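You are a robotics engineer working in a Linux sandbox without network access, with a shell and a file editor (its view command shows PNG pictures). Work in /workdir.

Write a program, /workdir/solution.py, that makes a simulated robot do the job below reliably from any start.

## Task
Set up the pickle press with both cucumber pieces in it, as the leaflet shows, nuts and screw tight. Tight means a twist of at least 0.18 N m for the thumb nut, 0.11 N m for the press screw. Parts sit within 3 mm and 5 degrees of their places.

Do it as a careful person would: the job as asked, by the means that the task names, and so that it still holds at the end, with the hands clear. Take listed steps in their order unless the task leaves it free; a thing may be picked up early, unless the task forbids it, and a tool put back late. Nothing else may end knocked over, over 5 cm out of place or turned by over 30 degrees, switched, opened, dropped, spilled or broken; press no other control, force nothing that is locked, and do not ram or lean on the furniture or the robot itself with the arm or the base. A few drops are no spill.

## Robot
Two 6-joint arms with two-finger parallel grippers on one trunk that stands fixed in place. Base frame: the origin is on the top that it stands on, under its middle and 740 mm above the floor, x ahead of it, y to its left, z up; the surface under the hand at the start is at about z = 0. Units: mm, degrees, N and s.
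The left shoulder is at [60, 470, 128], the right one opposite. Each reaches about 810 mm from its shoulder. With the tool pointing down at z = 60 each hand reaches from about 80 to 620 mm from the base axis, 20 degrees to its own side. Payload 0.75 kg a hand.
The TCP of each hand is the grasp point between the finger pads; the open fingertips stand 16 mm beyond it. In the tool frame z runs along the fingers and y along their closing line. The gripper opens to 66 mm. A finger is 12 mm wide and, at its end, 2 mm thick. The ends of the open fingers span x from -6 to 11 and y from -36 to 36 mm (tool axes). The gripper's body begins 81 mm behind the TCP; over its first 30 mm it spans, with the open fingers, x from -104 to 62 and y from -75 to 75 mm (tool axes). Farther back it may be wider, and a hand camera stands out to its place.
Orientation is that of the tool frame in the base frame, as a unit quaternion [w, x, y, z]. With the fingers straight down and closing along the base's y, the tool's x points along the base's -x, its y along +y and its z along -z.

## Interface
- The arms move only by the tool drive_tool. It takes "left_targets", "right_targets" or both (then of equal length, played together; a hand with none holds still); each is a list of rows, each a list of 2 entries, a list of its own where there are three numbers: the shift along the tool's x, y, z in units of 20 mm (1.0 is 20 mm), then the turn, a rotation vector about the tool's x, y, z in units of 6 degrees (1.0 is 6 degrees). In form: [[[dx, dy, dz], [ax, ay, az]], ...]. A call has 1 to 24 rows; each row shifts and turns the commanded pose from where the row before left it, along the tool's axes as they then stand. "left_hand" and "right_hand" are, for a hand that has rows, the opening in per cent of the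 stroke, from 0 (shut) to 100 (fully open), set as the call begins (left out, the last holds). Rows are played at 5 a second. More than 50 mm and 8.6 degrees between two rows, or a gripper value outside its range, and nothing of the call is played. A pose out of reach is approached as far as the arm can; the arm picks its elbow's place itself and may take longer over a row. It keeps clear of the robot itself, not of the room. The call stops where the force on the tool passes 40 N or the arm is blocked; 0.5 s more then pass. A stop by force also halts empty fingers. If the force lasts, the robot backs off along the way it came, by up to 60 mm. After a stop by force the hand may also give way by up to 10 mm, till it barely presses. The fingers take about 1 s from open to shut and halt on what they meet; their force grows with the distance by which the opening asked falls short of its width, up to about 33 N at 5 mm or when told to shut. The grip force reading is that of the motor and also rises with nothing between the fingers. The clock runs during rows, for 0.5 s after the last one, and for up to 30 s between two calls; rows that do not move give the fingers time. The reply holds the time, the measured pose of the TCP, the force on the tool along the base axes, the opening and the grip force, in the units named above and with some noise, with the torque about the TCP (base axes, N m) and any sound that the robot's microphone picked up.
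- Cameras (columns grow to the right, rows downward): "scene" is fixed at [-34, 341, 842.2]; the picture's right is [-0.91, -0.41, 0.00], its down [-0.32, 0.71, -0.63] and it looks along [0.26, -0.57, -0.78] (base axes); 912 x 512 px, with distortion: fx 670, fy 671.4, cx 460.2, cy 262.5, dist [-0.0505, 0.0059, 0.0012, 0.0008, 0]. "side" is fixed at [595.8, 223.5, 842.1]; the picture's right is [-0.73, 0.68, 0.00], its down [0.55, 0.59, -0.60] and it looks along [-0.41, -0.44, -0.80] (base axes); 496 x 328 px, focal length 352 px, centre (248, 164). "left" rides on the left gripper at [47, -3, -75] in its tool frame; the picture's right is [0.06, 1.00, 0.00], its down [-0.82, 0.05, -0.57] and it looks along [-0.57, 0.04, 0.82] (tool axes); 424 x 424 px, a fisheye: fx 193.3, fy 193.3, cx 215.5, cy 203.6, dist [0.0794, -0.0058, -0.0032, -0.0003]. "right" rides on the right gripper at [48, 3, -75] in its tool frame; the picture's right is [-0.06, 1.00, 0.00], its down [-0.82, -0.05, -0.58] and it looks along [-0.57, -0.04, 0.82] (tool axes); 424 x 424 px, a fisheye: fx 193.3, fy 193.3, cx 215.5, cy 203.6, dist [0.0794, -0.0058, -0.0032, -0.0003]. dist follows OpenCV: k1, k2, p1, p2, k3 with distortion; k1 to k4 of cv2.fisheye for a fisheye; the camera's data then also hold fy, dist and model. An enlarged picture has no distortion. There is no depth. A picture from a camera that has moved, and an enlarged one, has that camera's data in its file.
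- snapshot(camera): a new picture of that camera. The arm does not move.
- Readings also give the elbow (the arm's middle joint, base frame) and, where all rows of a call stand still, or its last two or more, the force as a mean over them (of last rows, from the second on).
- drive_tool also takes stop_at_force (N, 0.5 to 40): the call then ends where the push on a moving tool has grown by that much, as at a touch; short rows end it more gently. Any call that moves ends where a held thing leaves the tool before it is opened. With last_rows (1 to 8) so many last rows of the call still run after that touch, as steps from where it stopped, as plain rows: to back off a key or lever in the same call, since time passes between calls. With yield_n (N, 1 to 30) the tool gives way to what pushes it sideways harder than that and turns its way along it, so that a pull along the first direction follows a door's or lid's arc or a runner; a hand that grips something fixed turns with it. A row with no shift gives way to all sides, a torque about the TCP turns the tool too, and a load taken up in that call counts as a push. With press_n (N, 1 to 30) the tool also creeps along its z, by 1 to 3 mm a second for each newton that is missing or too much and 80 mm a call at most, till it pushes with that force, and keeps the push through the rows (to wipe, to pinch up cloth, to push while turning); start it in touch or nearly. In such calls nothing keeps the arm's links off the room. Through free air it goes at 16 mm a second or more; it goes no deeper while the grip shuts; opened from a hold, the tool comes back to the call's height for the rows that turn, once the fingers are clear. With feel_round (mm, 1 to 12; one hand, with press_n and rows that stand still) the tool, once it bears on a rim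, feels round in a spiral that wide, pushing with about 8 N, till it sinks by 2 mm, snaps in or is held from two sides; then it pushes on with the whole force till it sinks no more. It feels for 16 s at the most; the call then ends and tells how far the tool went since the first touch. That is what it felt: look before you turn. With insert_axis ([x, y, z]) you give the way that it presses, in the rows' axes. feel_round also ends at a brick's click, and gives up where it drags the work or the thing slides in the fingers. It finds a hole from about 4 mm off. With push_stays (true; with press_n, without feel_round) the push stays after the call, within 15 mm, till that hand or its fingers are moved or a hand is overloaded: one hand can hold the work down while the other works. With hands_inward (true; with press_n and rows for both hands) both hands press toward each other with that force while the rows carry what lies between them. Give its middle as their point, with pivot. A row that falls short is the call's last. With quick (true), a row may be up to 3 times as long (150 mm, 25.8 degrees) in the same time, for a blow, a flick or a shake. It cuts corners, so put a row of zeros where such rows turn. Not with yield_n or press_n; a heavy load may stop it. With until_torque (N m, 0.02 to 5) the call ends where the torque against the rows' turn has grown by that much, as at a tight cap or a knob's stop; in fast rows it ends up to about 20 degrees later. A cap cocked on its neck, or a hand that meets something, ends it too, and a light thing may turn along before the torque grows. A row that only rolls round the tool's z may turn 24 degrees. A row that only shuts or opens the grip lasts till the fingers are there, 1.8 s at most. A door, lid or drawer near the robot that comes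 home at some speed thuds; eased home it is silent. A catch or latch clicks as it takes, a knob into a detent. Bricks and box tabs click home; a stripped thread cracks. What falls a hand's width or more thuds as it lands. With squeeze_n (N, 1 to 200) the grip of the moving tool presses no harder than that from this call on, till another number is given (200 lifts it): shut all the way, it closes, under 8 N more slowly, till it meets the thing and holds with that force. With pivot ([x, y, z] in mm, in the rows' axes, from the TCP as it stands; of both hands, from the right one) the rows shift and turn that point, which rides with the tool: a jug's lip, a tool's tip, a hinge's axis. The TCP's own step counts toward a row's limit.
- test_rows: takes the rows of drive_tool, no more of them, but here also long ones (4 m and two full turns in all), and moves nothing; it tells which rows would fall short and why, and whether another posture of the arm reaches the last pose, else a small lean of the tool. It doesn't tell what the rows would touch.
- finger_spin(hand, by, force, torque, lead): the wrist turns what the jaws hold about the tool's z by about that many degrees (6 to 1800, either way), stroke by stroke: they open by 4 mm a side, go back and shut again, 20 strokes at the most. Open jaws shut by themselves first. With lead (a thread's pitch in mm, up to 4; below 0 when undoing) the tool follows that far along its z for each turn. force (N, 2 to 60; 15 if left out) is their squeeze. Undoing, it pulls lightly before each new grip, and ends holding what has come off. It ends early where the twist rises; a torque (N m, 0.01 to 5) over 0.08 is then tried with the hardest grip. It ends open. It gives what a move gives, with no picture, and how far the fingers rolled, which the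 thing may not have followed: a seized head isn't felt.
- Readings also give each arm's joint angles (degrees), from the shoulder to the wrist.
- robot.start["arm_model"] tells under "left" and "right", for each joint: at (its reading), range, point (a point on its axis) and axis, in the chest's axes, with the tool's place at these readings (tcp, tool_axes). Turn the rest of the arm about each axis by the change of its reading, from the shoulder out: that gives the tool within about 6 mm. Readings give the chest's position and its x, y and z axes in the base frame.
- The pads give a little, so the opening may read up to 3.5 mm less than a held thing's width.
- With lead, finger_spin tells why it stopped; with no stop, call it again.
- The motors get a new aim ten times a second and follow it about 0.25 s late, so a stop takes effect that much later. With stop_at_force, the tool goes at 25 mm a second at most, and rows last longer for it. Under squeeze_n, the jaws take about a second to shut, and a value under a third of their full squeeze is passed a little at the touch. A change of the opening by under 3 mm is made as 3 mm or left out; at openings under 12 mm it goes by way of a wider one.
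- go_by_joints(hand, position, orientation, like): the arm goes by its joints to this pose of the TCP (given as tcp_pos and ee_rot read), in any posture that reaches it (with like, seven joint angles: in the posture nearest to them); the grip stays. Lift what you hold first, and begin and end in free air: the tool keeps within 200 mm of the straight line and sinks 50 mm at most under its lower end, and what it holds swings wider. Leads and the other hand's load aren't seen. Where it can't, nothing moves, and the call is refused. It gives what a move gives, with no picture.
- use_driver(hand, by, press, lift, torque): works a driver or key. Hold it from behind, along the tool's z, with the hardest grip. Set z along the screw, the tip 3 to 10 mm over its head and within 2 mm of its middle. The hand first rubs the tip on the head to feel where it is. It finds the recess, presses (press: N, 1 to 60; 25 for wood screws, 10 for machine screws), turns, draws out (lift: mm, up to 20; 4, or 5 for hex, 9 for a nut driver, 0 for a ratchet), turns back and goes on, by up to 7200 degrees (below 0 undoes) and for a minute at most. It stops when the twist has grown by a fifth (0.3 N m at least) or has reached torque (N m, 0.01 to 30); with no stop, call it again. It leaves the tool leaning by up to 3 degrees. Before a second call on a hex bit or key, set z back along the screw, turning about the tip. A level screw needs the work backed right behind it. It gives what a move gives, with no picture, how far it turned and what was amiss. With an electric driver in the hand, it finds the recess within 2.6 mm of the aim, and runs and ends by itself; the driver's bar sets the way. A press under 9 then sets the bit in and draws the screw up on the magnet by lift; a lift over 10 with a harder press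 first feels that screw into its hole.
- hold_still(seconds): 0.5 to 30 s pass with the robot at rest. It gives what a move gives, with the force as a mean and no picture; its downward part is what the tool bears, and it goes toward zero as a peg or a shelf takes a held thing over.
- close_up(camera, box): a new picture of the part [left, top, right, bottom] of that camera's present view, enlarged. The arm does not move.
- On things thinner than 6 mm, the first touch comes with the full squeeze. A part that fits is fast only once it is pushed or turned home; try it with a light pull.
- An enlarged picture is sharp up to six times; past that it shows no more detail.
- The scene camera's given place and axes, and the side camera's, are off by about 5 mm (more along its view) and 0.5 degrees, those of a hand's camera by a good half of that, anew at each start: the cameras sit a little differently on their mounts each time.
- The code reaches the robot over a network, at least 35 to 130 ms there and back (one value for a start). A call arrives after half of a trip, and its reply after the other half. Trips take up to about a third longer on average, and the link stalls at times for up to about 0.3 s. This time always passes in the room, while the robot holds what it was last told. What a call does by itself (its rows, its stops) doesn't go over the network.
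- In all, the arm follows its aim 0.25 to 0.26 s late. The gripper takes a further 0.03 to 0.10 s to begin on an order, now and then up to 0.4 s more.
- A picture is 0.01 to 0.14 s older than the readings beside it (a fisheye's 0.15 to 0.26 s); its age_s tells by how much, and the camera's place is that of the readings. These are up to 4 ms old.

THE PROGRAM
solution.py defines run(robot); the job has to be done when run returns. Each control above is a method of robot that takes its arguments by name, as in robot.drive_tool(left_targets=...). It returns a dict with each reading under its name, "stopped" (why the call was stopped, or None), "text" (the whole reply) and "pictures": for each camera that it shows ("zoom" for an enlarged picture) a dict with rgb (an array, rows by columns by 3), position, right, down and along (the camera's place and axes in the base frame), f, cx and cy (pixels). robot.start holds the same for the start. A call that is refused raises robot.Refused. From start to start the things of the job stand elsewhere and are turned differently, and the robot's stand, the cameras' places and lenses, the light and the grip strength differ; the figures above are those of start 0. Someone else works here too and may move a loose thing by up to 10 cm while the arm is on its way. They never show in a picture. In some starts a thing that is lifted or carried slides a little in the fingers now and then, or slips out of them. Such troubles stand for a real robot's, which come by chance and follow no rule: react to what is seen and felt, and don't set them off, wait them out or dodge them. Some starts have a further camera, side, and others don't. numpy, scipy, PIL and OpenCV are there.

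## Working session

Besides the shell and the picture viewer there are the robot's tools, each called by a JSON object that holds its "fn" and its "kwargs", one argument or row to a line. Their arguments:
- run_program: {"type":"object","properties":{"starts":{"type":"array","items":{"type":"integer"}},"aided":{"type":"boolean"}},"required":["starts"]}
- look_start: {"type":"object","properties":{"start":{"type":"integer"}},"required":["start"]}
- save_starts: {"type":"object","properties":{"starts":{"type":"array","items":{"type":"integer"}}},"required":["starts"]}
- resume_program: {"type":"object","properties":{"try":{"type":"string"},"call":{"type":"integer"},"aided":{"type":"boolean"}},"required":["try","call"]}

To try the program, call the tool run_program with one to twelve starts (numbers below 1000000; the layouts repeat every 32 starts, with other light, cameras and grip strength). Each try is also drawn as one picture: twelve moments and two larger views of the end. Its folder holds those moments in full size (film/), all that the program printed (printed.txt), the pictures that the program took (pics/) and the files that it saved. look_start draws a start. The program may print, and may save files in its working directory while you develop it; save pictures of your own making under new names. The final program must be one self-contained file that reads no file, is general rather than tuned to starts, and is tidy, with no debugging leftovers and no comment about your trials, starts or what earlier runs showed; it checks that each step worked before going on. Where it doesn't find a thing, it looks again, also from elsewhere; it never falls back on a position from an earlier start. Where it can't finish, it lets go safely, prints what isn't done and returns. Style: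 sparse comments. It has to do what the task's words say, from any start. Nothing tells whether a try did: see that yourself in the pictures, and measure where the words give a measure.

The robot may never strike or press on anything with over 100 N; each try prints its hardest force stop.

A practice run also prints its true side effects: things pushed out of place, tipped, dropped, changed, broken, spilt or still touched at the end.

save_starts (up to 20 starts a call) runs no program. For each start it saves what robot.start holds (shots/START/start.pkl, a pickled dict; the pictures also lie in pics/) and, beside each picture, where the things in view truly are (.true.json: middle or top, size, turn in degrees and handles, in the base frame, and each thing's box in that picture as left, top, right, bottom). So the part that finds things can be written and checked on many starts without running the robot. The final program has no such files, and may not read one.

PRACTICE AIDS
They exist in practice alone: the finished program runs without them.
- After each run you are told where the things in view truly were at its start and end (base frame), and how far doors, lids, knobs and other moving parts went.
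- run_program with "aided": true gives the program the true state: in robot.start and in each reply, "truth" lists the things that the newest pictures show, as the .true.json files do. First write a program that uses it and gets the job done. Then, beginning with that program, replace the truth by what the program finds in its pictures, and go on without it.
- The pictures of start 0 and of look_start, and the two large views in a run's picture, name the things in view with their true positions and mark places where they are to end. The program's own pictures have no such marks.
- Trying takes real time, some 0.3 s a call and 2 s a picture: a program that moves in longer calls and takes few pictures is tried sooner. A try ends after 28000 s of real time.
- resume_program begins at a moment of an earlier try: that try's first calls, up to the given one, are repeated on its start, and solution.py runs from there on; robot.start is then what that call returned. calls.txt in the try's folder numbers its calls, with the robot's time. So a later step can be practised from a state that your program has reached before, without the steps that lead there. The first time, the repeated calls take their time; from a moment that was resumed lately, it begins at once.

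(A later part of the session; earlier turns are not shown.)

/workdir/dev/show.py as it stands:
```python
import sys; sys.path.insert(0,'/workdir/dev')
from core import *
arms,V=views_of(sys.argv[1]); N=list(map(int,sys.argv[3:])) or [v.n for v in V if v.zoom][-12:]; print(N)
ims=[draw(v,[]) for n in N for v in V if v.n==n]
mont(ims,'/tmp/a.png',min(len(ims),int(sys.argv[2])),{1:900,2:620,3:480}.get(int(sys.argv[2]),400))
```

```bash
cd /workdir; for r in runs/064_*; do echo "== $r"; sed -n '/AMISS/,$p' $r/log.txt | grep -E "AMISS|STRADDLE|PLAN|spot|check #|!!|witness|lower #|left the|FIND_FRAME|TIGHTEN" | cut -c1-170 | head -12; done
```

```text
== runs/064_start160
[ 683.6] == AMISS [  6.45 -10.13   3.46]
[ 697.5]   lower #422 [ 2.31  0.24  1.83  1.52  1.26 -0.15] F [-5.4 -3.1 11.6]
[ 702.0]   check #427 [ 4.53 -2.21 -1.5  -0.    0.04  0.  ]
[ 707.7]   STRADDLE #430 False screw [ -8.57  -6.29 156.53] frame s0.83/130
[ 712.3]   check #435 [ 5.48 -8.44 -3.76 -0.61 -0.05 62.46]
[ 712.3] PLAN screw [ 385.75 -175.55  152.39] right final=True cost 2.5 lean 61 G [1.24 0.   4.06] goal [ 380.26 -167.1   153.55] tilt 1>0
[ 718.8] !! pick Retry  1459
[ 718.8] PLAN screw [ 386.11 -164.99  155.82] right final=True cost 2.5 lean 60 G [1.24 0.   4.06] goal [ 380.26 -167.1   153.55] tilt 2>0
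[ 722.0] !! pick Retry  1459
[ 722.0] PLAN screw [ 387.88 -173.85  156.79] right final=True cost 2.4 lean 58 G [1.24 0.   4.06] goal [ 380.26 -167.1   153.55] tilt 4>0
[ 743.9]   witness #455 off [-0.8  -0.22 -2.05 -0.38 -1.89  0.6 ] screw [ 383.21 -167.05  174.91] h-49.5 t1.8 s0.73/69
[ 753.2]   lower #462 [ 1.94 -0.28  0.85 -0.38  0.86  0.84] F [-9.5 -3.9  0.9]
== runs/064_start162
[ 636.3] == AMISS [ 7.07 -9.66  3.61]
[ 649.5]   lower #386 [ 1.23  1.83  1.42 -0.3   1.16 -0.77] F [ 1.6 -0.9 10.6]
[ 653.9]   check #391 [  8.47 -10.38   0.99  -0.1   -0.14   0.  ]
[ 653.9] PLAN screw [355.62 -75.2  158.88] right final=True cost 6.1 lean 1 G [ 0.   1.5 11. ] goal [347.19 -64.84 152.87] tilt 1>0
[ 677.1]   witness #406 off [-0.59 -0.11 -0.22 -0.45  0.07 -0.15] screw [347.57 -63.71 171.82] h-4.7 t0.1 s0.87/52
[ 684.6]   lower #411 [ 0.66  0.35 -0.01 -0.92  0.7   0.14] F [-5.9 -8.2 -1.3]
[ 690.0]   check #416 [ 0.63  0.33 -0.43 -0.   -0.    0.  ]
[ 699.3]   STRADDLE #421 True screw [ -1.18   0.   153.34] frame s0.94/145
[ 764.4]   TIGHTEN #461 True q5 9 M 0.57 lag 2.30 w 40.6
[ 769.3]   check #466 [ 1.12  0.87 -5.09  0.08  1.09 28.62]
== runs/064_start163
[ 692.4] == AMISS [ -0.34 -11.99   3.53]
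[ 695.9]   lower #405 [ 0.35  0.35  1.44 -0.2   0.36 -0.48] F [-2.5 -5.3  2.1]
[ 700.9]   check #410 [ -3.3  -11.75   1.93  -0.42   0.71  -0.49]
[ 700.9] PLAN screw [351.95 -67.9  158.79] right final=True cost 2.3 lean 61 G [1.24 0.   4.06] goal [355.22 -56.16 151.9 ] tilt 1>0
[ 722.0]   FIND_FRAME #423 frame [351.98 -57.45  -0.98] h88.8 t0.3 s0.88/156
[ 742.4]   witness #432 off [-1.75 -0.14  2.3   0.04  0.39  0.57] screw [352.53 -57.77 168.82] h24.1 t2.1 s0.88/68
[ 752.2]   lower #439 [ 0.38  0.22 -0.32 -0.23  0.01 -0.17] F [-3.3 -8.1  2.1]
[ 757.9]   check #444 [-1.88 -0.29  1.4  -0.02  0.05  0.  ]
[ 770.1]   STRADDLE #449 True screw [  0.02  -1.27 153.5 ] frame s0.84/133
[ 833.3]   TIGHTEN #486 True q5 5 M 0.44 lag 2.11 w 40.3
[ 838.1]   check #491 [-0.46 -1.25  0.03  0.    0.   -0.  ]
== runs/064_start164
[ 807.4] == AMISS [-8.32  8.69  3.38]
[ 819.3]   lower #515 [ 0.8   2.42  1.71 -0.61  0.72 -0.09] F [ 0.1 -2.4  8.2]
[ 823.6]   check #520 [-5.64  8.3   1.33 -0.02  0.06 -0.  ]
[ 823.6] PLAN screw [352.9  -64.18 159.3 ] right final=True cost 6.3 lean 1 G [ 1.06  1.06 11.  ] goal [358.61 -72.49 152.87] tilt 1>1
[ 850.8]   witness #537 off [-1.7  -0.03 -0.32 -0.41 -0.19  0.13] screw [360.1  -72.47 176.5 ] h-148.9 t1.2 s0.78/52
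[ 856.3]   lower #541 [-0.78  0.72  0.93 -0.65  0.5   0.33] F [-3.4 -1.3 13.3]
[ 860.6]   check #546 [ 0.34  1.57 -4.96 -1.42  0.15  0.68]
[ 869.8]   STRADDLE #551 True screw [ -0.87  -0.81 150.56] frame s0.86/126
[ 942.1]   TIGHTEN #601 True q5 12 M 0.59 lag 2.40 w 39.5
[ 946.4]   check #606 [-1.22 -1.02  0.08 -0.   -0.   -0.  ]
== runs/064_start165
[ 657.1] == AMISS [-6.62 -9.99  3.56]
[ 665.6]   lower #399 [ 0.41  2.73  1.93 -1.21 -1.51  1.11] F [-2.9 -3.7 12.1]
[ 670.9]   check #404 [-6.18 -9.14  0.16 -0.04  0.9   1.05]
[ 670.9] PLAN screw [ 387.27 -131.38  158.88] right final=True cost 2.4 lean 61 G [1.24 0.   4.06] goal [ 393.45 -122.27  153.23] tilt 1>0
[ 690.4]   witness #418 off [ 0.16  0.16  0.03 -0.43 -0.84  0.65] screw [ 393.49 -120.66  173.82] h-116.1 t0.7 s0.92/71
[ 693.4]   lower #420 [ 1.52 -0.35 -0.33 -0.41  1.11 -0.77] F [ -7.6 -10.6   2.2]
[ 698.9]   check #425 [-1.84 -0.55  1.03  0.05  0.03 -0.  ]
[ 710.5]   STRADDLE #430 True screw [  0.94  -1.7  154.25] frame s0.83/130
[ 779.1]   TIGHTEN #474 True q5 12 M 0.4 lag 2.03 w 40.6
[ 785.1]   check #479 [ 0.78  0.07 -0.22 -0.   -0.    0.  ]
== runs/064_start166
[ 693.0] == AMISS [ 6.98 -9.74  3.56]
[ 706.1]   lower #434 [ 1.51  3.33  1.64 -1.42 -0.41  0.7 ] F [-2.2 -1.5 11.2]
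[ 710.4]   check #439 [ 7.14 -7.85 -0.36 -0.89  2.7   0.43]
[ 710.4] PLAN screw [ 341.42 -126.09  158.13] right final=True cost 2.4 lean 59 G [1.24 0.   4.06] goal [ 334.28 -118.25  153.29] tilt 3>0
[ 730.8]   witness #453 off [ 0.45 -0.2  -1.06 -0.17 -0.95 -0.06] screw [ 333.86 -115.93  173.05] h-169.8 t0.9 s0.94/75
[ 740.5]   lower #461 [ 0.19  0.42  0.34 -1.25 -0.09 -0.11] F [ -7.1 -11.    3.8]
[ 745.9]   check #466 [-3.55  0.76  1.25  0.01  0.06 -0.  ]
[ 757.4]   STRADDLE #471 True screw [  0.54   0.43 154.53] frame s0.82/130
[ 825.2]   TIGHTEN #517 True q5 16 M 0.57 lag 2.52 w 39.8
[ 829.9]   check #522 [  2.     0.43  -5.43   0.09   0.78 164.32]
== runs/064_start168
[ 780.8] == AMISS [ -0.17 -12.     3.5 ]
[ 792.0]   lower #561 [-0.14 -0.87  1.4   0.25  0.45  0.06] F [-6.  -4.2  5.3]
[ 802.3]   FIND_FRAME #568 frame [347.42 -73.19  -0.62] h88.9 t0.2 s0.98/183
[ 802.3]   check #568 [-3.48 -5.49  0.71 -0.05  0.05 -0.  ]
[ 802.3] PLAN screw [343.94 -78.27 159.19] right final=True cost 6.1 lean 0 G [ 1.06  1.06 11.  ] goal [347.44 -72.76 153.58] tilt 0>0
[ 806.9] !! pick Retry  1459
[ 806.9] PLAN screw [348.07 -86.1  159.25] right final=True cost 6.1 lean 0 G [ 1.06  1.06 11.  ] goal [347.44 -72.76 153.58] tilt 0>0
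[ 826.6]   witness #586 off [-0.26  0.11 -2.58  5.3   2.79 -0.27] screw [348.14 -71.74 172.4 ] h122.2 t5.9 s0.89/51
[ 838.0]   lower #594 [ 0.62  1.94  6.06 -0.65  0.7   0.32] F [-2.8 -4.  13.8]
[ 850.0]   witness #602 off [ 0.28  0.34 -3.04  6.9   1.62 -0.24] screw [346.11 -73.36 173.49] h-170.6 t1.6 s0.71/42
[ 855.8]   lower #606 [ 0.79  1.02  5.53 -0.73  0.38  0.35] F [-3.2 -7.6 13.2]
[ 870.7]   witness #614 off [-0.73  0.01 -2.02 -0.41  0.6   0.01] screw [349.58 -72.79 174.37] h-38.9 t7.5 s0.89/54
== runs/064_start169
[ 685.5] == AMISS [  0.41 -11.98   3.55]
[ 698.9]   lower #425 [ 2.3   3.67  1.45 -1.71  0.11  0.26] F [ 0.9 -1.5 12.2]
[ 704.6]   check #430 [  0.12 -10.67   0.91   0.67  -0.52   0.22]
[ 704.6] PLAN screw [ 345.19 -178.89  159.48] right final=True cost 6.2 lean 1 G [ 1.5  0.  11. ] goal [ 345.06 -168.23  153.58] tilt 1>0
[ 728.9]   witness #444 off [-2.57 -0.04 -0.25 -5.96 -2.23 -0.22] screw [ 348.23 -164.3   172.77] h-64.3 t6.2 s0.68/50
[ 735.9]   lower #449 [ 0.96  2.16  2.84 -0.65  0.86  0.76] F [-0.1  2.5 17.6]
[ 748.4]   witness #457 off [-2.38 -0.13  0.9  -6.01 -2.1  -0.24] screw [ 344.87 -170.6   171.74] h41.0 t0.7 s0.70/46
[ 757.8]   lower #464 [ 0.5   2.26  2.64 -0.64  0.8   1.  ] F [-2.5 -1.3 14.1]
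[ 770.5]   witness #472 off [-2.39 -0.01  0.77 -5.97 -1.87 -0.23] screw [ 344.68 -168.95  174.93] h53.5 t0.1 s0.67/45
[ 782.8]   lower #481 [ 0.92  1.4   2.57 -0.97  0.92  1.49] F [-4.1 -3.9 11.5]
[ 794.8]   witness #489 off [-2.37 -0.06  0.89 -6.13 -1.64 -0.2 ] screw [ 345.24 -169.29  177.14] h13.5 t0.3 s0.66/44
[ 804.4]   lower #496 [ 0.91  1.89  2.95 -0.02  0.24 -1.81] F [-2.  -1.3 14.4]
== runs/064_start171
[ 672.0] == AMISS [6.68 9.97 3.49]
[ 686.0]   lower #405 [ 1.8   1.2   1.65 -1.46 -1.21  1.96] F [-0.8 -1.6 11.8]
[ 690.4]   check #410 [ 9.32  9.29 -0.85 -2.35  3.58  0.71]
[ 690.4] PLAN screw [ 404.22 -157.87  157.3 ] right final=True cost 5.3 lean 58 G [1.24 0.   4.06] goal [ 394.9  -167.15  153.02] tilt 4>0
[ 707.5] STOPPED drive_tool stopped in row 5 (right hand): the held thing left the tool; the commanded pose is now the measured one
[ 711.5]   FIND_FRAME #424 frame [ 395.07 -168.49   -2.16] h91.5 t0.1 s0.94/130
[ 725.6]   spot #430 True screw [ 385.67 -171.37  127.03] h-150.8 t67.5 s0.78/71
[ 725.6] PLAN screw [ 385.67 -171.37  127.03] right final=True cost 9.4 lean 6 G [1.24 0.   4.06] goal [ 395.02 -168.86  152.06] tilt 68>0
[ 761.5]   FIND_FRAME #445 frame [ 395.31 -168.42   -2.23] h91.6 t0.2 s0.93/129
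[ 783.1]   witness #454 off [  1.73   0.24   0.86   0.1  -11.48  -0.17] screw [ 392.62 -167.16  168.08] h-179.1 t9.6 s0.91/68
[ 789.8]   lower #459 [ 2.31 -0.24  0.17 -1.4   1.16  0.01] F [-4.6 -7.6  0.2]
[ 794.5]   check #464 [-2.2  -0.02  0.87  0.06  0.03 -0.  ]
== runs/064_start172
[ 691.9] == AMISS [-7.32  9.5   3.53]
[ 702.3]   lower #448 [-0.66  0.76  1.24 -0.24 -0.4   1.02] F [-3.  -3.3  2.7]
[ 706.7]   check #453 [-11.8    9.24   1.96  -0.45   1.22   1.03]
[ 706.7] PLAN screw [ 381.94 -104.01  159.07] right final=True cost 2.4 lean 60 G [1.24 0.   4.06] goal [ 393.71 -113.24  152.35] tilt 2>0
[ 727.1]   witness #467 off [ 0.46 -0.69  1.71 -0.14  0.56  0.99] screw [ 396.46 -111.63  171.34] h-54.2 t1.7 s0.93/70
[ 729.6]   lower #469 [ 0.6  -0.46 -0.29 -0.34  0.92 -0.43] F [-4.6 -7.   2.1]
[ 733.9]   check #474 [-1.62 -0.07  1.2  -0.03  0.05  0.  ]
[ 745.4]   STRADDLE #479 True screw [ -0.57   1.5  152.97] frame s0.87/133
[ 812.4]   TIGHTEN #524 True q5 8 M 0.5 lag 2.19 w 40.6
[ 816.9]   check #529 [ 0.51 -0.15 -0.08  0.    0.   -0.  ]
[ 829.5]   STRADDLE #538 True screw [ -0.41   0.11 136.75] frame s0.87/123
[ 878.4]   check #574 [-1.79  0.42 -0.04  0.    0.    0.  ]
== runs/064_start173
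[ 741.6] == AMISS [ 2.31 11.79  3.45]
[ 745.8]   lower #465 [ 0.2  -0.64  1.39 -0.08  0.49 -0.35] F [-0.8 -1.5  2.7]
[ 750.2]   check #470 [ 3.05  8.25  2.2  -0.02 -0.04  0.  ]
[ 750.2] PLAN screw [355.97 -55.77 159.22] right final=True cost 4.4 lean 62 G [1.24 0.   4.06] goal [352.94 -64.04 152.18] tilt 0>0
[ 774.6]   witness #486 off [ 1.94 -0.73  1.65 -0.51 -0.02  0.7 ] screw [354.25 -63.62 166.45] h89.3 t1.3 s0.90/88
[ 781.6]   lower #491 [ 0.97 -0.68 -0.32 -0.03  0.4  -0.09] F [-4.5 -7.2  5.1]
[ 786.2]   check #496 [ 0.57 -1.67  1.31 -0.07  0.05 -0.  ]
[ 795.0]   STRADDLE #501 True screw [ -0.13  -0.86 154.01] frame s0.93/150
[ 858.1]   TIGHTEN #542 True q5 11 M 0.47 lag 1.88 w 40.9
[ 862.5]   check #547 [ 1.17  0.2  -0.51  0.   -0.    0.  ]
== runs/064_start177
[ 629.3] == AMISS [7.35 9.48 3.52]
[ 642.8]   lower #393 [ 2.3   1.32  1.54  0.29  1.54 -0.77] F [-4.1 -4.3 12.9]
[ 647.2]   check #398 [ 9.32 10.4   1.22 -0.47  0.05 -0.98]
[ 647.2] PLAN screw [ 348.95 -107.02  158.35] right final=True cost 2.5 lean 62 G [1.24 0.   4.06] goal [ 339.65 -117.42  152.07] tilt 0>0
[ 669.5]   FIND_FRAME #413 frame [ 341.42 -121.04   -2.25] h86.9 t0.3 s0.89/150
[ 688.6]   witness #422 off [ 0.94  0.09 -0.99 -0.44  2.61 -0.61] screw [ 340.36 -122.44  167.02] h107.7 t3.8 s0.77/75
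[ 701.8]   lower #432 [ 5.42  1.09  3.96  1.47  3.79 -2.01] F [ 0.9 -1.  13.5]
[ 713.1]   FIND_FRAME #439 frame [ 341.23 -120.92   -1.97] h86.6 t0.4 s0.90/144
[ 733.0]   witness #448 off [-0.54 -0.17  0.67 -1.46  2.5  -1.06] screw [ 338.54 -119.29  165.57] h98.1 t2.2 s0.72/78
[ 745.7]   lower #458 [ 2.28  0.78  4.73  0.8   1.67 -0.28] F [-1.6 -2.9 11.4]
[ 758.4]   witness #466 off [-2.   -0.31  2.06 -1.6   0.96 -0.95] screw [ 337.45 -117.06  173.9 ] h-60.4 t1.2 s0.77/75
[ 768.9]   lower #474 [ 0.72 -0.72  1.2   0.4  -0.38  0.44] F [-3.8 -4.5  0. ]
```

```bash
cd /workdir; grep -h "STRADDLE" runs/064_*/log.txt | awk '{$1="";print}' | cut -c1-100 | sort -k4,4 | awk '{print}' | head -70; grep -E "refit #[0-9]+ True frame|PLAN|checkpoint|stroke|lower #" runs/064_start164/log.txt | cut -c1-125 | head -150
```

```text
 707.7] STRADDLE #430 False screw [ -8.57 -6.29 156.53] frame s0.83/130
 326.6] STRADDLE #198 True nut [-90.1 -0.46 115.25] frame s0.84/127
 339.3] STRADDLE #211 True nut [-89.98 -0.16 115.07] frame s0.76/104
 342.5] STRADDLE #207 True nut [-89.73 -0.68 116.69] frame s0.79/129
 344.7] STRADDLE #209 True nut [-89.86 -0.98 115.8 ] frame s0.77/130
 346.8] STRADDLE #209 True nut [-89.78 -0.71 115.37] frame s0.82/103
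 351.6] STRADDLE #210 True nut [-89.68 -1.29 116.08] frame s0.72/101
 351.6] STRADDLE #213 True nut [-89. -1.21 116.34] frame s0.77/109
 353.9] STRADDLE #220 True nut [-89.65 -1.12 116.05] frame s0.73/108
 365.3] STRADDLE #234 True nut [-89.76 -1.17 116.63] frame s0.75/119
 369.9] STRADDLE #227 True nut [-89.7 -0.23 115.18] frame s0.86/132
 378.6] STRADDLE #237 True nut [-89.46 -0.83 116.71] frame s0.74/118
 383.2] STRADDLE #244 True nut [ 90.18 -0.43 115.13] frame s0.81/105
 485.9] STRADDLE #289 True nut [ 89.11 -0.3 116.04] frame s1.00/100
 488.8] STRADDLE #296 True nut [ 89.52 -0.71 114.78] frame s0.78/108
 490.9] STRADDLE #300 True nut [ 90.66 -0.68 114.43] frame s0.70/98
 493.8] STRADDLE #303 True nut [ 90.51 -0.91 114.54] frame s0.76/106
 500.5] STRADDLE #310 True nut [ 88.64 -1.15 115.73] frame s1.00/106
 504.0] STRADDLE #312 True nut [ 90.02 -0.76 115.24] frame s0.78/109
 514.6] STRADDLE #312 True nut [ 90.35 -1.54 116.01] frame s0.91/125
 522.9] STRADDLE #308 True nut [ 89.32 -0.21 115.08] frame s0.98/100
 529.3] STRADDLE #337 True nut [-89.62 -0.58 116.6 ] frame s0.99/113
 539.6] STRADDLE #353 True nut [ 89.85 -0.72 114.88] frame s0.78/98
 542.7] STRADDLE #343 True nut [ 89.12 0.46 115.6 ] frame s1.00/103
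 590.4] STRADDLE #374 True nut [ 91.08 -0.77 113.61] frame s0.75/96
 648.4] STRADDLE #474 True nut [ 89.12 0.04 115.26] frame s1.00/104
 699.3] STRADDLE #421 True screw [ -1.18 0. 153.34] frame s0.94/145
 710.5] STRADDLE #430 True screw [ 0.94 -1.7 154.25] frame s0.83/130
 742.5] STRADDLE #465 True nut [ 90.72 0.4 105.54] frame s1.00/113
 745.4] STRADDLE #479 True screw [ -0.57 1.5 152.97] frame s0.87/133
 757.4] STRADDLE #471 True screw [ 0.54 0.43 154.53] frame s0.82/130
 766.2] STRADDLE #471 True screw [ 0.49 -0.27 153.06] frame s0.85/133
 770.1] STRADDLE #449 True screw [ 0.02 -1.27 153.5 ] frame s0.84/133
 782.0] STRADDLE #483 True screw [ 0.91 -0.37 154.16] frame s0.84/134
 795.0] STRADDLE #501 True screw [ -0.13 -0.86 154.01] frame s0.93/150
 806.2] STRADDLE #469 True screw [ 0.27 -0.16 153.97] frame s0.83/128
 829.5] STRADDLE #538 True screw [ -0.41 0.11 136.75] frame s0.87/123
 863.8] STRADDLE #537 True screw [ -0.35 0.02 150.49] frame s0.90/129
 869.8] STRADDLE #551 True screw [ -0.87 -0.81 150.56] frame s0.86/126
 888.7] STRADDLE #579 True screw [ -0.35 0.4 138.4 ] frame s0.89/125
 895.2] STRADDLE #632 True screw [ 0.66 -0.69 153.85] frame s0.96/156
[ 105.5] == checkpoint survey call 51
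[ 105.5] PLAN dish [420.52 182.54   0.38] left final=True cost 5.4 lean 16 G [ 3.31 41.   42.98] goal [399.45 -67.07  23.08] 
[ 125.7]   refit #64 True frame [400.35 -67.1    2.92] h90.4 t0.5 s0.97/35
[ 135.1]   lower #71 [ 1.25  0.03  1.98  1.1  -0.06  0.28] F [-8.2 17.5  4. ]
[ 139.6]   refit #76 True frame [400.48 -66.7    2.75] h90.4 t0.7 s0.86/118
[ 140.6] == checkpoint seat_dish call 77
[ 140.6] PLAN cucumber [143.58  22.93  15.88] right final=True cost 2.1 lean 0 G [-9.  0. -0.] goal [417.76 -66.32  47.96] ti
[ 167.3]   refit #90 True frame [399.41 -67.86   2.06] h90.3 t0.7 s0.98/45
[ 175.2]   lower #95 [-0.32 -0.62  1.24  0.16 -0.19  0.  ] F [0.7 0.9 1.4]
[ 180.6]   refit #101 True frame [398.9  -68.13   1.37] h90.5 t0.5 s0.91/79
[ 180.6] PLAN cucumber [125.72 195.99  15.8 ] left final=False cost 18.8 lean 0 G [-9. -0.  0.] goal [130. 100.  15.] tilt 90
[ 207.2]   lower #114 [ 1.01 -0.13 -0.47  1.12  0.    0.11] F [-1.6  5.6  2.3]
[ 209.9] PLAN cucumber [130. 100.  15.] right final=True cost 2.4 lean 0 G [-9.  0. -0.] goal [382.32 -67.92  46.26] tilt 90>
[ 239.7]   refit #132 True frame [400.49 -67.73   1.33] h90.2 t0.4 s0.97/62
[ 250.7]   lower #139 [-0.02  0.36  1.93 -0.03  0.04  0.03] F [-7.9 -7.3  4.7]
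[ 256.2]   refit #145 True frame [400.44 -67.08   1.27] h90.4 t0.3 s0.85/87
[ 258.0]   refit #148 True frame [400.98 -66.79   1.58] h90.3 t0.5 s0.89/116
[ 259.0] == checkpoint load_cucumbers call 149
[ 259.0] PLAN lid [ 411.64 -303.13    0.79] right final=True cost 0.1 lean 0 G [ 1.53 -1.29 28.  ] goal [401.37 -66.39  57.61
[ 274.6]   refit #160 True frame [399.67 -67.95   1.69] h90.4 t0.4 s0.99/152
[ 289.3]   lower #169 [-0.58 -1.02  0.49 -0.26  0.25  0.01] F [-5.2 -7.2  0. ]
[ 297.3]   refit #177 True frame [399.49 -67.93   1.13] h90.4 t0.4 s0.78/163
[ 298.3] == checkpoint lay_lid call 178
[ 298.3] PLAN yoke [ 173.29 -267.96   -0.16] right final=True cost 1.0 lean 0 G [20.  0. 19.] goal [396.85 -67.85  93.09] til
[ 314.9]   refit #190 True frame [400.34 -67.44   1.25] h90.4 t0.5 s0.91/92
[ 329.5]   lower #200 [-0.43 -1.52  0.08 -0.2  -0.02  0.12] F [6.4 8.9 1.3]
[ 333.8]   refit #205 True frame [400.48 -67.41   1.09] h90.5 t0.5 s0.97/160
[ 334.9] == checkpoint fit_yoke call 206
[ 334.9] PLAN nut [ 292.43 -327.05   -0.12] right final=True cost 0.2 lean 0 G [ 1.53  1.29 21.  ] goal [ 400.16 -157.14  116
[ 351.6]   refit #218 True frame [398.78 -67.94   1.41] h90.4 t0.5 s0.94/178
[ 364.9]   lower #227 [ 0.34  0.11  1.25 -0.82  0.84 -0.08] F [-0.2 -0.3  0.6]
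[ 369.2]   refit #232 True frame [399.55 -68.05   2.71] h90.3 t0.5 s1.00/145
[ 376.4]   refit #236 True frame [399.56 -67.25   0.61] h90.5 t0.4 s0.74/118
[ 387.0]   stroke False [ 398.86 -159.44  132.9 ] q5 161 M 0.05 w 26.2 F [-4.6 -4.8 -1.6]
[ 397.2]   stroke False [ 401.5  -157.87  134.07] q5 161 M -0.01 w 26.2 F [-0.4  0.   0. ]
[ 408.1]   stroke False [ 401.62 -158.46  134.28] q5 161 M 0.05 w 26.2 F [-1.6 -2.8  0.3]
[ 419.5]   stroke False [ 400.81 -159.84  130.31] q5 162 M 0.07 w 26.2 F [-1.7 -2.6 -0.3]
[ 429.6]   stroke False [ 401.83 -159.06  130.65] q5 161 M 0.02 w 26.2 F [-0.1 -0.8  2.7]
[ 442.7]   stroke False [ 400.82 -161.22  129.51] q5 161 M 0.05 w 26.2 F [-0.6 -2.5  3. ]
[ 454.2]   stroke True [ 399.71 -158.64  130.47] q5 78 M -0.09 w 26.6 F [1.  1.3 1.8]
[ 471.4]   refit #295 True frame [401.01 -70.6    1.92] h91.0 t0.5 s0.98/158
[ 471.4] PLAN nut [ 231.14 -114.76   -0.16] right final=False cost 16.6 lean 0 G [ 1.    1.73 21.  ] goal [255. -75.   0.] ti
[ 488.1]   lower #306 [ 0.08 -0.98  0.16 -0.85  0.47  0.12] F [-1.9 -4.6  3. ]
[ 490.9] PLAN nut [255. -75.   0.] left final=True cost 2.2 lean 4 G [ 0.58 -1.   21.47] goal [398.37  19.57 116.75] tilt 0>1
[ 516.6]   refit #325 True frame [401.3  -70.16   2.57] h91.3 t0.6 s0.96/190
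[ 527.8]   lower #333 [-0.75  0.77  1.65  0.12  0.68  0.05] F [-4.8  8.5 -2.8]
[ 532.5]   refit #338 True frame [401.39 -70.59   2.95] h92.0 t0.7 s0.98/130
[ 540.5]   refit #342 True frame [402.06 -70.74   2.3 ] h91.5 t0.7 s1.00/103
[ 550.8]   stroke False [388.53  20.77 127.  ] q5 13 M -0.09 w 24.5 F [ 1.8 -2.2  0.9]
[ 574.6]   refit #368 True frame [397.02 -99.1    0.3 ] h95.9 t0.8 s0.80/130
[ 587.8]   refit #373 True frame [399.09 -97.24   1.36] h96.1 t0.8 s0.75/96
[ 603.1]   stroke False [401.94  -8.84 143.16] q5 -84 M 0.0 w 0.3 F [3.3 4.2 3.4]
[ 620.1]   stroke False [385.7    0.19 128.98] q5 161 M 0.01 w 26.2 F [ 0.5 -1.6 -0.2]
[ 633.7]   stroke False [384.15  -0.35 132.09] q5 161 M 0.04 w 26.2 F [-3.9 -6.5  0.3]
[ 645.3]   stroke False [382.44   0.38 130.7 ] q5 161 M 0.01 w 26.2 F [-4.6 -6.5  0.1]
[ 658.5]   stroke False [379.53   0.32 127.09] q5 162 M 0.03 w 26.2 F [-3.7 -4.8 -0.1]
[ 674.6]   stroke False [376.18   0.04 129.1 ] q5 162 M 0.04 w 26.2 F [-5.1 -8.   0.5]
[ 690.2]   stroke False [377.51   5.68 125.69] q5 162 M -0.01 w 26.2 F [-1.2 -3.1  0.3]
[ 706.1]   stroke False [382.57   6.63 129.91] q5 -39 M 0.04 w 17.1 F [-0.5  0.2  4.7]
[ 730.1]   refit #459 True frame [359.67 -73.51   0.51] h99.4 t0.7 s0.82/139
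[ 740.7]   refit #464 True frame [360.26 -74.76   1.49] h99.6 t0.9 s1.00/113
[ 752.0]   stroke True [343.39  16.97 125.94] q5 -148 M -0.12 w 26.6 F [-2.4  1.9 -0.7]
[ 763.9]   refit #485 True frame [360.25 -73.61   1.56] h99.4 t0.7 s1.00/154
[ 764.9] == checkpoint tighten_nuts call 486
[ 764.9] PLAN screw [140.73 -76.62   9.01] right final=False cost 34.5 lean 45 G [  6.36   0.   -30.12] goal [155. -75.  21.]
[ 775.8] PLAN screw [152.34 -82.36  21.  ] right final=True cost 2.0 lean 28 G [1.24 0.   4.06] goal [358.74 -74.72 155.71] t
[ 798.4]   refit #502 True frame [360.9  -78.54   3.2 ] h99.3 t0.7 s0.74/26
[ 819.3]   lower #515 [ 0.8   2.42  1.71 -0.61  0.72 -0.09] F [ 0.1 -2.4  8.2]
[ 823.6]   refit #520 True frame [360.83 -72.92  -0.58] h99.3 t0.8 s0.98/40
[ 823.6] PLAN screw [352.9  -64.18 159.3 ] right final=True cost 6.3 lean 1 G [ 1.06  1.06 11.  ] goal [358.61 -72.49 152.87]
[ 840.9]   refit #533 True frame [359.97 -72.99   0.74] h99.1 t0.6 s0.78/116
[ 856.3]   lower #541 [-0.78  0.72  0.93 -0.65  0.5   0.33] F [-3.4 -1.3 13.3]
[ 860.6]   refit #546 True frame [360.52 -73.24   0.96] h99.2 t0.6 s0.94/161
[ 867.8]   refit #550 True frame [360.42 -72.03   0.45] h99.2 t0.5 s0.86/126
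[ 877.0]   stroke False [362.08 -72.17 155.78] q5 161 M 0.02 w 40.2 F [-10.3 -12.    1.6]
[ 889.3]   stroke False [361.5  -71.35 153.19] q5 161 M 0.03 w 40.2 F [-6.9 -7.1 -0.1]
[ 900.6]   stroke False [361.11 -71.89 148.08] q5 161 M 0.0 w 40.2 F [-5.1 -2.8  1.6]
[ 915.0]   stroke False [361.2  -72.52 145.03] q5 162 M 0.01 w 40.2 F [-8.4 -7.9  1.9]
[ 925.2]   stroke True [359.89 -71.3  144.63] q5 -47 M -0.14 w 41.3 F [-1.5 -1.7  3.8]
[ 946.4]   refit #606 True frame [360.48 -73.01   0.88] h99.0 t0.5 s0.94/141
[ 947.5] == checkpoint tighten_screw call 607
[ 949.7]   refit #610 True frame [361.19 -72.71   0.45] h99.0 t0.5 s1.00/157
[ 950.8] == checkpoint centre_lid call 611
```

```bash
cd /workdir; awk -F'[][]' '$2+0>=528 && $2+0<=765' runs/064_start164/log.txt | cut -c1-190; cat dev/calls.py
```

```text
[ 532.5]   refit #338 True frame [401.39 -70.59   2.95] h92.0 t0.7 s0.98/130
[ 532.5]   refit #338 True nut [397.19  19.72 118.26] h2.0 t0.6 s0.86/69
[ 532.5]   check #338 [ 0.24  0.63 -1.52  0.04  0.02  0.  ]
[ 540.5]   refit #341 True nut [397.92  18.09 118.05] h0.0 t0.0 s0.85/34
[ 540.5]   refit #342 True frame [402.06 -70.74   2.3 ] h91.5 t0.7 s1.00/103
[ 542.7]   STRADDLE #343 True nut [ 89.12   0.46 115.6 ] frame s1.00/103
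[ 544.1]   refit #345 True nut [397.79  18.32 117.73] h0.0 t0.0 s0.95/38
[ 545.4]   settle [ 0.93 -2.62  7.6 ] -> [ 0.8  -0.77  0.78  0.03 -0.13  0.11] 1 True
[ 550.8] STOPPED drive_tool stopped in row 9 (left hand): the torque grew by the amount asked; the commanded pose is now the measured one
[ 550.8]   stroke False [388.53  20.77 127.  ] q5 13 M -0.09 w 24.5 F [ 1.8 -2.2  0.9]
[ 554.1]   settle [11.93 -2.9   5.03] -> [ 0.11 -0.39  2.05  0.13  0.16 -0.06] 1 True
[ 556.9]   refit #354 False nut [397.79  18.32 117.12] h0.0 t0.0 s0.95/38
[ 561.4]   settle [-6.19 -3.73 -1.29] -> [ 0.65 -1.17  1.74 -0.74 -0.36  0.19] 3 True
[ 562.8]   refit #360 False nut [397.79  18.32 117.12] h0.0 t0.0 s0.95/38
[ 567.2]   refit #365 False frame [401.93 -70.51   2.3 ] h91.5 t0.7 s1.00/103
[ 574.6]   refit #368 True frame [397.02 -99.1    0.3 ] h95.9 t0.8 s0.80/130
[ 574.6]   FIND_FRAME #368 frame [397.02 -99.1    0.3 ] h95.9 t0.8 s0.80/130
[ 574.6]   refit #368 True nut [386.37 -10.94 115.8 ] h5.9 t0.8 s0.91/60
[ 574.6]   check #368 [-0.   -0.7   0.44  0.01 -0.    0.  ]
[ 587.8]   refit #372 True nut [388.82  -7.11 115.26] h0.0 t0.0 s0.90/36
[ 587.8]   refit #373 True frame [399.09 -97.24   1.36] h96.1 t0.8 s0.75/96
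[ 590.4]   STRADDLE #374 True nut [ 91.08  -0.77 113.61] frame s0.75/96
[ 594.1]   settle [-0.58 -3.74 -3.7 ] -> [-1.6  -0.8  -0.61  0.19 -0.15 -0.08] 2 True
[ 595.5]   refit #379 True nut [388.1   -7.63 114.92] h-0.0 t0.0 s0.88/35
[ 597.9]   settle [-4.58 -3.77 -6.16] -> [ 0.24 -1.28 -1.52  0.   -0.06  0.72] 2 True
[ 603.1] STOPPED drive_tool stopped in row 4 (right hand): the held thing left the tool; the commanded pose is now the measured one
[ 603.1]   stroke False [401.94  -8.84 143.16] q5 -84 M 0.0 w 0.3 F [3.3 4.2 3.4]
[ 606.6]   settle [-15.75   1.88  -6.45] -> [ 0.67  1.93 -2.36  0.28  0.2   0.14] 1 True
[ 608.5]   refit #389 True nut [384.82  -4.54 114.19] h-0.0 t0.0 s0.90/36
[ 613.3]   settle [-1.63  3.81 -3.77] -> [-1.09 -0.27  2.16  0.44  0.6   0.62] 4 True
[ 620.1]   stroke False [385.7    0.19 128.98] q5 161 M 0.01 w 26.2 F [ 0.5 -1.6 -0.2]
[ 622.4]   settle [-1.82 -7.36 -0.49] -> [-1.15 -2.33  1.68  0.02  0.23  0.02] 1 True
[ 626.4]   refit #400 True nut [385.1   -0.27 112.83] h0.0 t0.0 s0.85/33
[ 627.7]   settle [-0.47  3.82  3.8 ] -> [ 1.41  1.   -0.84  0.47 -0.12  0.35] 1 True
[ 633.7]   stroke False [384.15  -0.35 132.09] q5 161 M 0.04 w 26.2 F [-3.9 -6.5  0.3]
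[ 637.7]   refit #406 True nut [384.58   1.7  111.69] h0.0 t0.0 s0.95/38
[ 638.9]   settle [-1.09  1.23  4.86] -> [-0.87  1.14 -0.76 -0.08  0.46  0.02] 1 True
[ 645.3]   stroke False [382.44   0.38 130.7 ] q5 161 M 0.01 w 26.2 F [-4.6 -6.5  0.1]
[ 649.4]   refit #412 True nut [383.07   2.88 110.83] h0.0 t0.0 s0.88/35
[ 650.7]   settle [-0.7   0.93  2.52] -> [ 0.98 -0.38  1.11 -0.04  0.32  0.01] 1 True
[ 658.5]   stroke False [379.53   0.32 127.09] q5 162 M 0.03 w 26.2 F [-3.7 -4.8 -0.1]
[ 660.8]   settle [ 1.7  -1.14  4.5 ] -> [-0.13 -0.21  0.11 -0.11  0.17 -0.01] 1 True
[ 664.8]   refit #420 True nut [380.07   3.31 110.03] h0.0 t0.0 s0.88/35
[ 666.0]   settle [-3.06  1.42  3.9 ] -> [ 1.09  1.38  0.21 -0.06  0.01  0.27] 1 True
[ 674.6]   stroke False [376.18   0.04 129.1 ] q5 162 M 0.04 w 26.2 F [-5.1 -8.   0.5]
[ 678.7]   refit #426 True nut [377.43   5.23 109.22] h0.0 t0.0 s0.85/34
[ 681.1]   settle [-0.87  2.32  2.71] -> [ 1.02  1.    2.41  0.03 -0.15 -0.15] 2 True
[ 690.2]   stroke False [377.51   5.68 125.69] q5 162 M -0.01 w 26.2 F [-1.2 -3.1  0.3]
[ 692.6]   settle [-1.44 -3.53  4.65] -> [-0.34 -0.23  2.15 -0.5  -0.06  0.3 ] 1 True
[ 696.5]   refit #435 True nut [377.76   7.44 107.9 ] h0.0 t0.0 s0.82/31
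[ 699.0]   settle [-1.27  1.78  0.39] -> [-0.32 -0.09  0.43 -0.51 -0.05 -0.19] 2 True
[ 706.1] STOPPED drive_tool stopped in row 11 (right hand): the torque grew by the amount asked; the commanded pose is now the measured one
[ 706.1]   stroke False [382.57   6.63 129.91] q5 -39 M 0.04 w 17.1 F [-0.5  0.2  4.7]
[ 709.5]   settle [-5.81  1.19  0.22] -> [-0.81 -1.69 -1.78 -0.85  0.31 -0.28] 1 True
[ 711.8]   refit #445 False nut [377.76   7.44 107.48] h0.0 t0.0 s0.82/31
[ 716.4]   settle [-3.44 -5.38 -5.84] -> [ 1.33 -2.46 -5.81 -1.25  0.23  0.28] 3 False
[ 717.8]   refit #451 False nut [377.76   7.44 107.48] h0.0 t0.0 s0.82/31
[ 722.4]   refit #456 False frame [388.03 -82.69   1.36] h96.1 t0.8 s0.75/96
[ 730.1]   refit #459 True frame [359.67 -73.51   0.51] h99.4 t0.7 s0.82/139
[ 730.1]   FIND_FRAME #459 frame [359.67 -73.51   0.51] h99.4 t0.7 s0.82/139
[ 730.1]   refit #459 True nut [344.71  17.07 106.82] h9.4 t0.7 s0.89/58
[ 730.1]   check #459 [1.16 1.84 0.63 0.   0.01 0.  ]
[ 740.7]   refit #463 True nut [343.11  14.33 107.04] h-0.0 t0.0 s0.72/29
[ 740.7]   refit #464 True frame [360.26 -74.76   1.49] h99.6 t0.9 s1.00/113
[ 742.5]   STRADDLE #465 True nut [ 90.72   0.4  105.54] frame s1.00/113
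[ 746.0]   settle [ 1.6  -1.57  3.72] -> [ 0.76  0.27  0.27  0.28  0.08 -0.01] 1 True
[ 747.3]   refit #469 True nut [343.14  14.61 107.91] h0.0 t0.0 s0.80/32
[ 748.6]   settle [-0.38  1.64  0.64] -> [ 0.66  0.33  2.25  0.42  0.16 -0.01] 1 True
[ 752.0] STOPPED drive_tool stopped in row 3 (left hand): the torque grew by the amount asked; the commanded pose is now the measured one
[ 752.0]   stroke True [343.39  16.97 125.94] q5 -148 M -0.12 w 26.6 F [-2.4  1.9 -0.7]
[ 756.6]   refit #477 True nut [343.82  14.19 108.48] h0.0 t0.0 s0.78/31
[ 759.8]   TIGHTEN #480 True q5 1 M 0.34 lag 1.64 w 26.2
[ 763.9]   refit #485 True frame [360.25 -73.61   1.56] h99.4 t0.7 s1.00/154
[ 763.9]   refit #485 True nut [344.67  15.2  109.19] h9.4 t0.7 s0.95/76
[ 763.9]   check #485 [0.38 0.17 0.7  0.   0.   0.  ]
[ 764.9] == checkpoint tighten_nuts call 486
[ 764.9] PLAN screw [140.73 -76.62   9.01] right final=False cost 34.5 lean 45 G [  6.36   0.   -30.12] goal [155. -75.  21.] tilt 180>90
# calls.py RUN FROM TO [name of a thing for its truth]
import sys; sys.path.insert(0,'/workdir/dev')
from core import *
run,a,b=sys.argv[1],int(sys.argv[2]),int(sys.argv[3]); want=sys.argv[4] if len(sys.argv)>4 else 'frame'
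import os; n0=int(open(f'/workdir/runs/{run}/base.txt').read().split()[1]) if os.path.exists(f'/workdir/runs/{run}/base.txt') else 0
for n,(name,k,r) in enumerate([x for x in tape(run) if 'refused' not in x[2]],n0):
    if a<=n<=b:
        h=next((h for h in('left','right') if h+'_targets' in k or k.get('hand')==h),None)
        tr=r.get('truth'); tr=tr if isinstance(tr,list) else (tr or {}).get('things',[])
        t=[(np.int32(x['centre']).tolist(),int(x['yaw'])) for x in tr if want in x['name']]
        if h:
            rows=np.array(k.get(h+'_targets',[STILL]),float); T=tp(r,h)
            print(n,r['time'],len(rows),'roll',int(rows[:,1,2].sum()*6),{a[-4:]:round(b,1) for a,b in k.items() if isinstance(b,(int,float))},r[h+'_tcp_pos'],'lean %.0f'%(180-tilt(T)),'q',[r[h+'_joint angles'][i] for i in(1,3,6)],'w',r[h+'_gripper_width'],'F',r[h+'_force'],*t)
        else: print(n,name,*t)
```

```bash
cd /workdir; python3 dev/calls.py 064_start164 342 456 | cut -c1-200 | grep -v "snapshot\|close_up" | sed -n '1,14p;30,42p;76,92p'; python3 dev/show.py 064_start164 4 341 345 354 379 389 426 435 445
```

```text
343 542.7 7 roll 0 {} [393.8, 16.0, 127.6] lean 2 q [46.9, 35.8, 161.8] w 66.1 F [1.8, -2.0, 3.2]
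344 544.1 4 roll 0 {'hand': 66.7} [393.6, 16.1, 121.6] lean 2 q [46.9, 36.9, 161.8] w 44.1 F [2.5, -4.6, 0.9]
346 545.4 3 roll 0 {} [393.6, 14.4, 128.5] lean 3 q [46.4, 36.7, 161.7] w 44.1 F [1.8, -3.3, -1.0]
347 546.8 4 roll 0 {'ze_n': 12, 'hand': 0.0} [393.5, 16.2, 124.2] lean 2 q [46.3, 37.6, 161.7] w 27.6 F [8.7, -10.1, 4.8]
348 547.7 2 roll 0 {} [392.7, 18.7, 119.9] lean 2 q [46.0, 39.0, 161.6] w 25.2 F [1.3, -2.4, 0.5]
349 550.8 14 roll 323 {'rque': 0.1} [385.8, 14.6, 120.0] lean 1 q [46.0, 39.0, -13.4] w 24.5 F [1.8, -2.2, 0.9]
350 552.1 2 roll 0 {'hand': 66.7} [384.1, 13.9, 120.2] lean 1 q [46.0, 39.0, -13.1] w 43.4 F [1.4, -0.2, 0.2]
351 552.9 1 roll 0 {} [384.0, 13.8, 123.9] lean 1 q [46.0, 38.2, -13.2] w 43.4 F [-6.0, 7.6, -2.8]
352 554.1 3 roll 0 {} [395.4, 11.3, 126.9] lean 3 q [47.5, 34.9, -13.1] w 43.4 F [-7.0, 9.9, -2.4]
353 556.9 11 roll -174 {'hand': 66.7} [400.5, 17.2, 129.8] lean 3 q [47.5, 34.3, 161.3] w 43.4 F [-7.8, 13.7, -5.9]
355 557.9 2 roll 0 {'hand': 66.7} [400.5, 17.1, 130.2] lean 3 q [47.6, 34.2, 161.3] w 43.4 F [-6.7, 13.3, -5.7]
356 559.1 3 roll 0 {} [400.1, 17.0, 130.1] lean 3 q [47.6, 34.2, 161.3] w 43.0 F [1.7, 3.2, 0.4]
357 560.3 3 roll 0 {} [395.3, 15.6, 125.0] lean 2 q [47.6, 35.1, 161.2] w 43.4 F [7.4, -6.4, 4.5]
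358 561.4 3 roll 0 {} [393.8, 14.6, 127.1] lean 2 q [47.5, 34.8, 161.1] w 43.4 F [2.8, -1.0, -2.4]
381 597.9 3 roll 0 {} [386.4, -11.4, 132.1] lean 3 q [48.6, 31.8, -161.2] w 44.1 F [2.2, 2.8, -2.0]
382 599.5 4 roll 0 {'ze_n': 12, 'hand': 0.0} [388.0, -11.8, 134.6] lean 3 q [48.6, 31.3, -161.2] w 27.3 F [3.4, 4.9, 3.3]
383 600.6 2 roll 0 {} [392.2, -8.1, 139.8] lean 4 q [49.9, 27.9, -161.2] w 26.2 F [-6.7, -12.9, -3.8]
384 603.1 14 roll 323 {'rque': 0.1} [401.7, -12.5, 139.7] lean 5 q [50.3, 27.1, -84.4] w 0.3 F [3.3, 4.2, 3.4]
385 604.6 2 roll 0 {'hand': 66.7} [401.8, -13.0, 139.6] lean 5 q [50.5, 26.9, -84.5] w 44.4 F [-1.7, -1.3, -1.0]
386 605.4 1 roll 0 {} [401.7, -12.7, 137.0] lean 5 q [50.3, 27.7, -84.4] w 44.4 F [2.9, 3.4, -0.3]
387 606.6 3 roll -1 {} [385.9, -12.7, 132.9] lean 3 q [48.2, 32.5, -84.1] w 44.4 F [6.7, 10.1, 1.9]
388 608.5 7 roll -77 {'hand': 66.7} [385.0, -13.3, 134.0] lean 3 q [48.2, 32.3, -161.8] w 44.4 F [2.6, 4.9, 0.2]
390 609.8 3 roll 0 {} [383.5, -8.5, 135.4] lean 3 q [48.7, 31.1, -161.4] w 44.4 F [-5.3, -8.8, -2.0]
391 611.0 3 roll 0 {} [384.5, -7.4, 135.0] lean 4 q [48.7, 31.1, -160.9] w 44.4 F [-4.2, -6.6, -1.8]
392 612.1 3 roll 0 {} [384.8, -7.8, 133.1] lean 4 q [48.7, 31.5, -160.9] w 44.4 F [-5.5, -7.7, -2.4]
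393 613.3 3 roll 0 {} [384.3, -9.2, 128.1] lean 4 q [48.5, 32.8, -161.1] w 44.4 F [2.0, 3.4, 1.8]
394 614.7 4 roll 0 {'ze_n': 12, 'hand': 0.0} [383.7, -9.7, 130.7] lean 4 q [48.6, 32.1, -161.1] w 27.6 F [-0.3, 1.1, 0.7]
433 692.6 3 roll 0 {} [377.0, -0.7, 124.0] lean 4 q [45.8, 38.6, 162.6] w 44.4 F [5.7, 9.9, 0.8]
434 696.5 17 roll -324 {'hand': 66.7} [377.4, -0.1, 125.6] lean 4 q [45.8, 38.4, -161.3] w 44.4 F [0.7, 1.1, -1.0]
436 697.8 3 roll 0 {} [376.9, 2.0, 131.6] lean 5 q [46.1, 36.7, -161.4] w 44.4 F [-5.0, -8.8, -2.9]
437 699.0 3 roll 0 {} [376.5, 1.9, 125.6] lean 4 q [46.7, 36.7, -161.6] w 44.4 F [-1.2, -3.0, 0.6]
438 700.7 4 roll 0 {'ze_n': 12, 'hand': 0.0} [377.3, 2.4, 126.3] lean 4 q [46.8, 36.4, -161.8] w 26.6 F [1.9, 4.1, 2.7]
439 701.8 2 roll 0 {} [379.6, 4.4, 127.9] lean 5 q [47.6, 34.6, -161.8] w 26.6 F [-8.1, -14.2, 0.3]
440 706.1 24 roll 324 {'rque': 0.1} [382.5, 2.8, 126.1] lean 5 q [47.8, 34.6, -39.1] w 17.1 F [-0.5, 0.2, 4.7]
441 707.5 2 roll 0 {'hand': 66.7} [382.7, 2.9, 125.1] lean 5 q [47.8, 34.9, -39.6] w 43.8 F [3.0, 3.5, 1.8]
442 708.3 1 roll 0 {} [382.7, 3.0, 125.7] lean 5 q [47.8, 34.6, -39.6] w 43.8 F [-1.8, -3.2, -1.1]
443 709.5 3 roll 0 {} [377.8, 5.9, 127.7] lean 5 q [47.9, 34.1, -39.8] w 43.8 F [-2.2, -4.1, -2.9]
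444 711.8 9 roll -122 {'hand': 66.7} [379.4, 7.1, 131.6] lean 5 q [47.9, 33.4, -161.4] w 43.8 F [0.1, 1.5, -0.8]
446 712.9 2 roll 0 {'hand': 66.7} [379.4, 7.0, 131.5] lean 5 q [47.8, 33.5, -161.4] w 43.8 F [5.0, 6.8, 2.8]
447 714.1 3 roll 0 {} [376.8, 5.9, 131.6] lean 5 q [47.1, 34.8, -161.2] w 44.1 F [9.2, 15.1, 3.4]
448 715.2 3 roll 0 {} [376.1, 5.3, 131.4] lean 5 q [46.8, 35.5, -160.9] w 44.1 F [10.1, 17.1, 4.2]
449 716.4 3 roll 0 {} [374.8, 4.1, 131.5] lean 5 q [46.2, 36.5, -161.0] w 44.4 F [5.7, 12.4, 2.7]
450 717.8 4 roll 0 {'hand': 66.7} [374.7, 4.2, 131.4] lean 5 q [46.0, 37.0, -161.3] w 44.1 F [8.7, 14.7, 8.5]
452 719.0 2 roll 0 {'hand': 94.1} [378.8, -0.9, 131.5] lean 4 q [46.0, 36.9, -161.6] w 61.9 F [0.0, -2.5, -1.5]
[341, 345, 354, 379, 389, 426, 435, 445]
```

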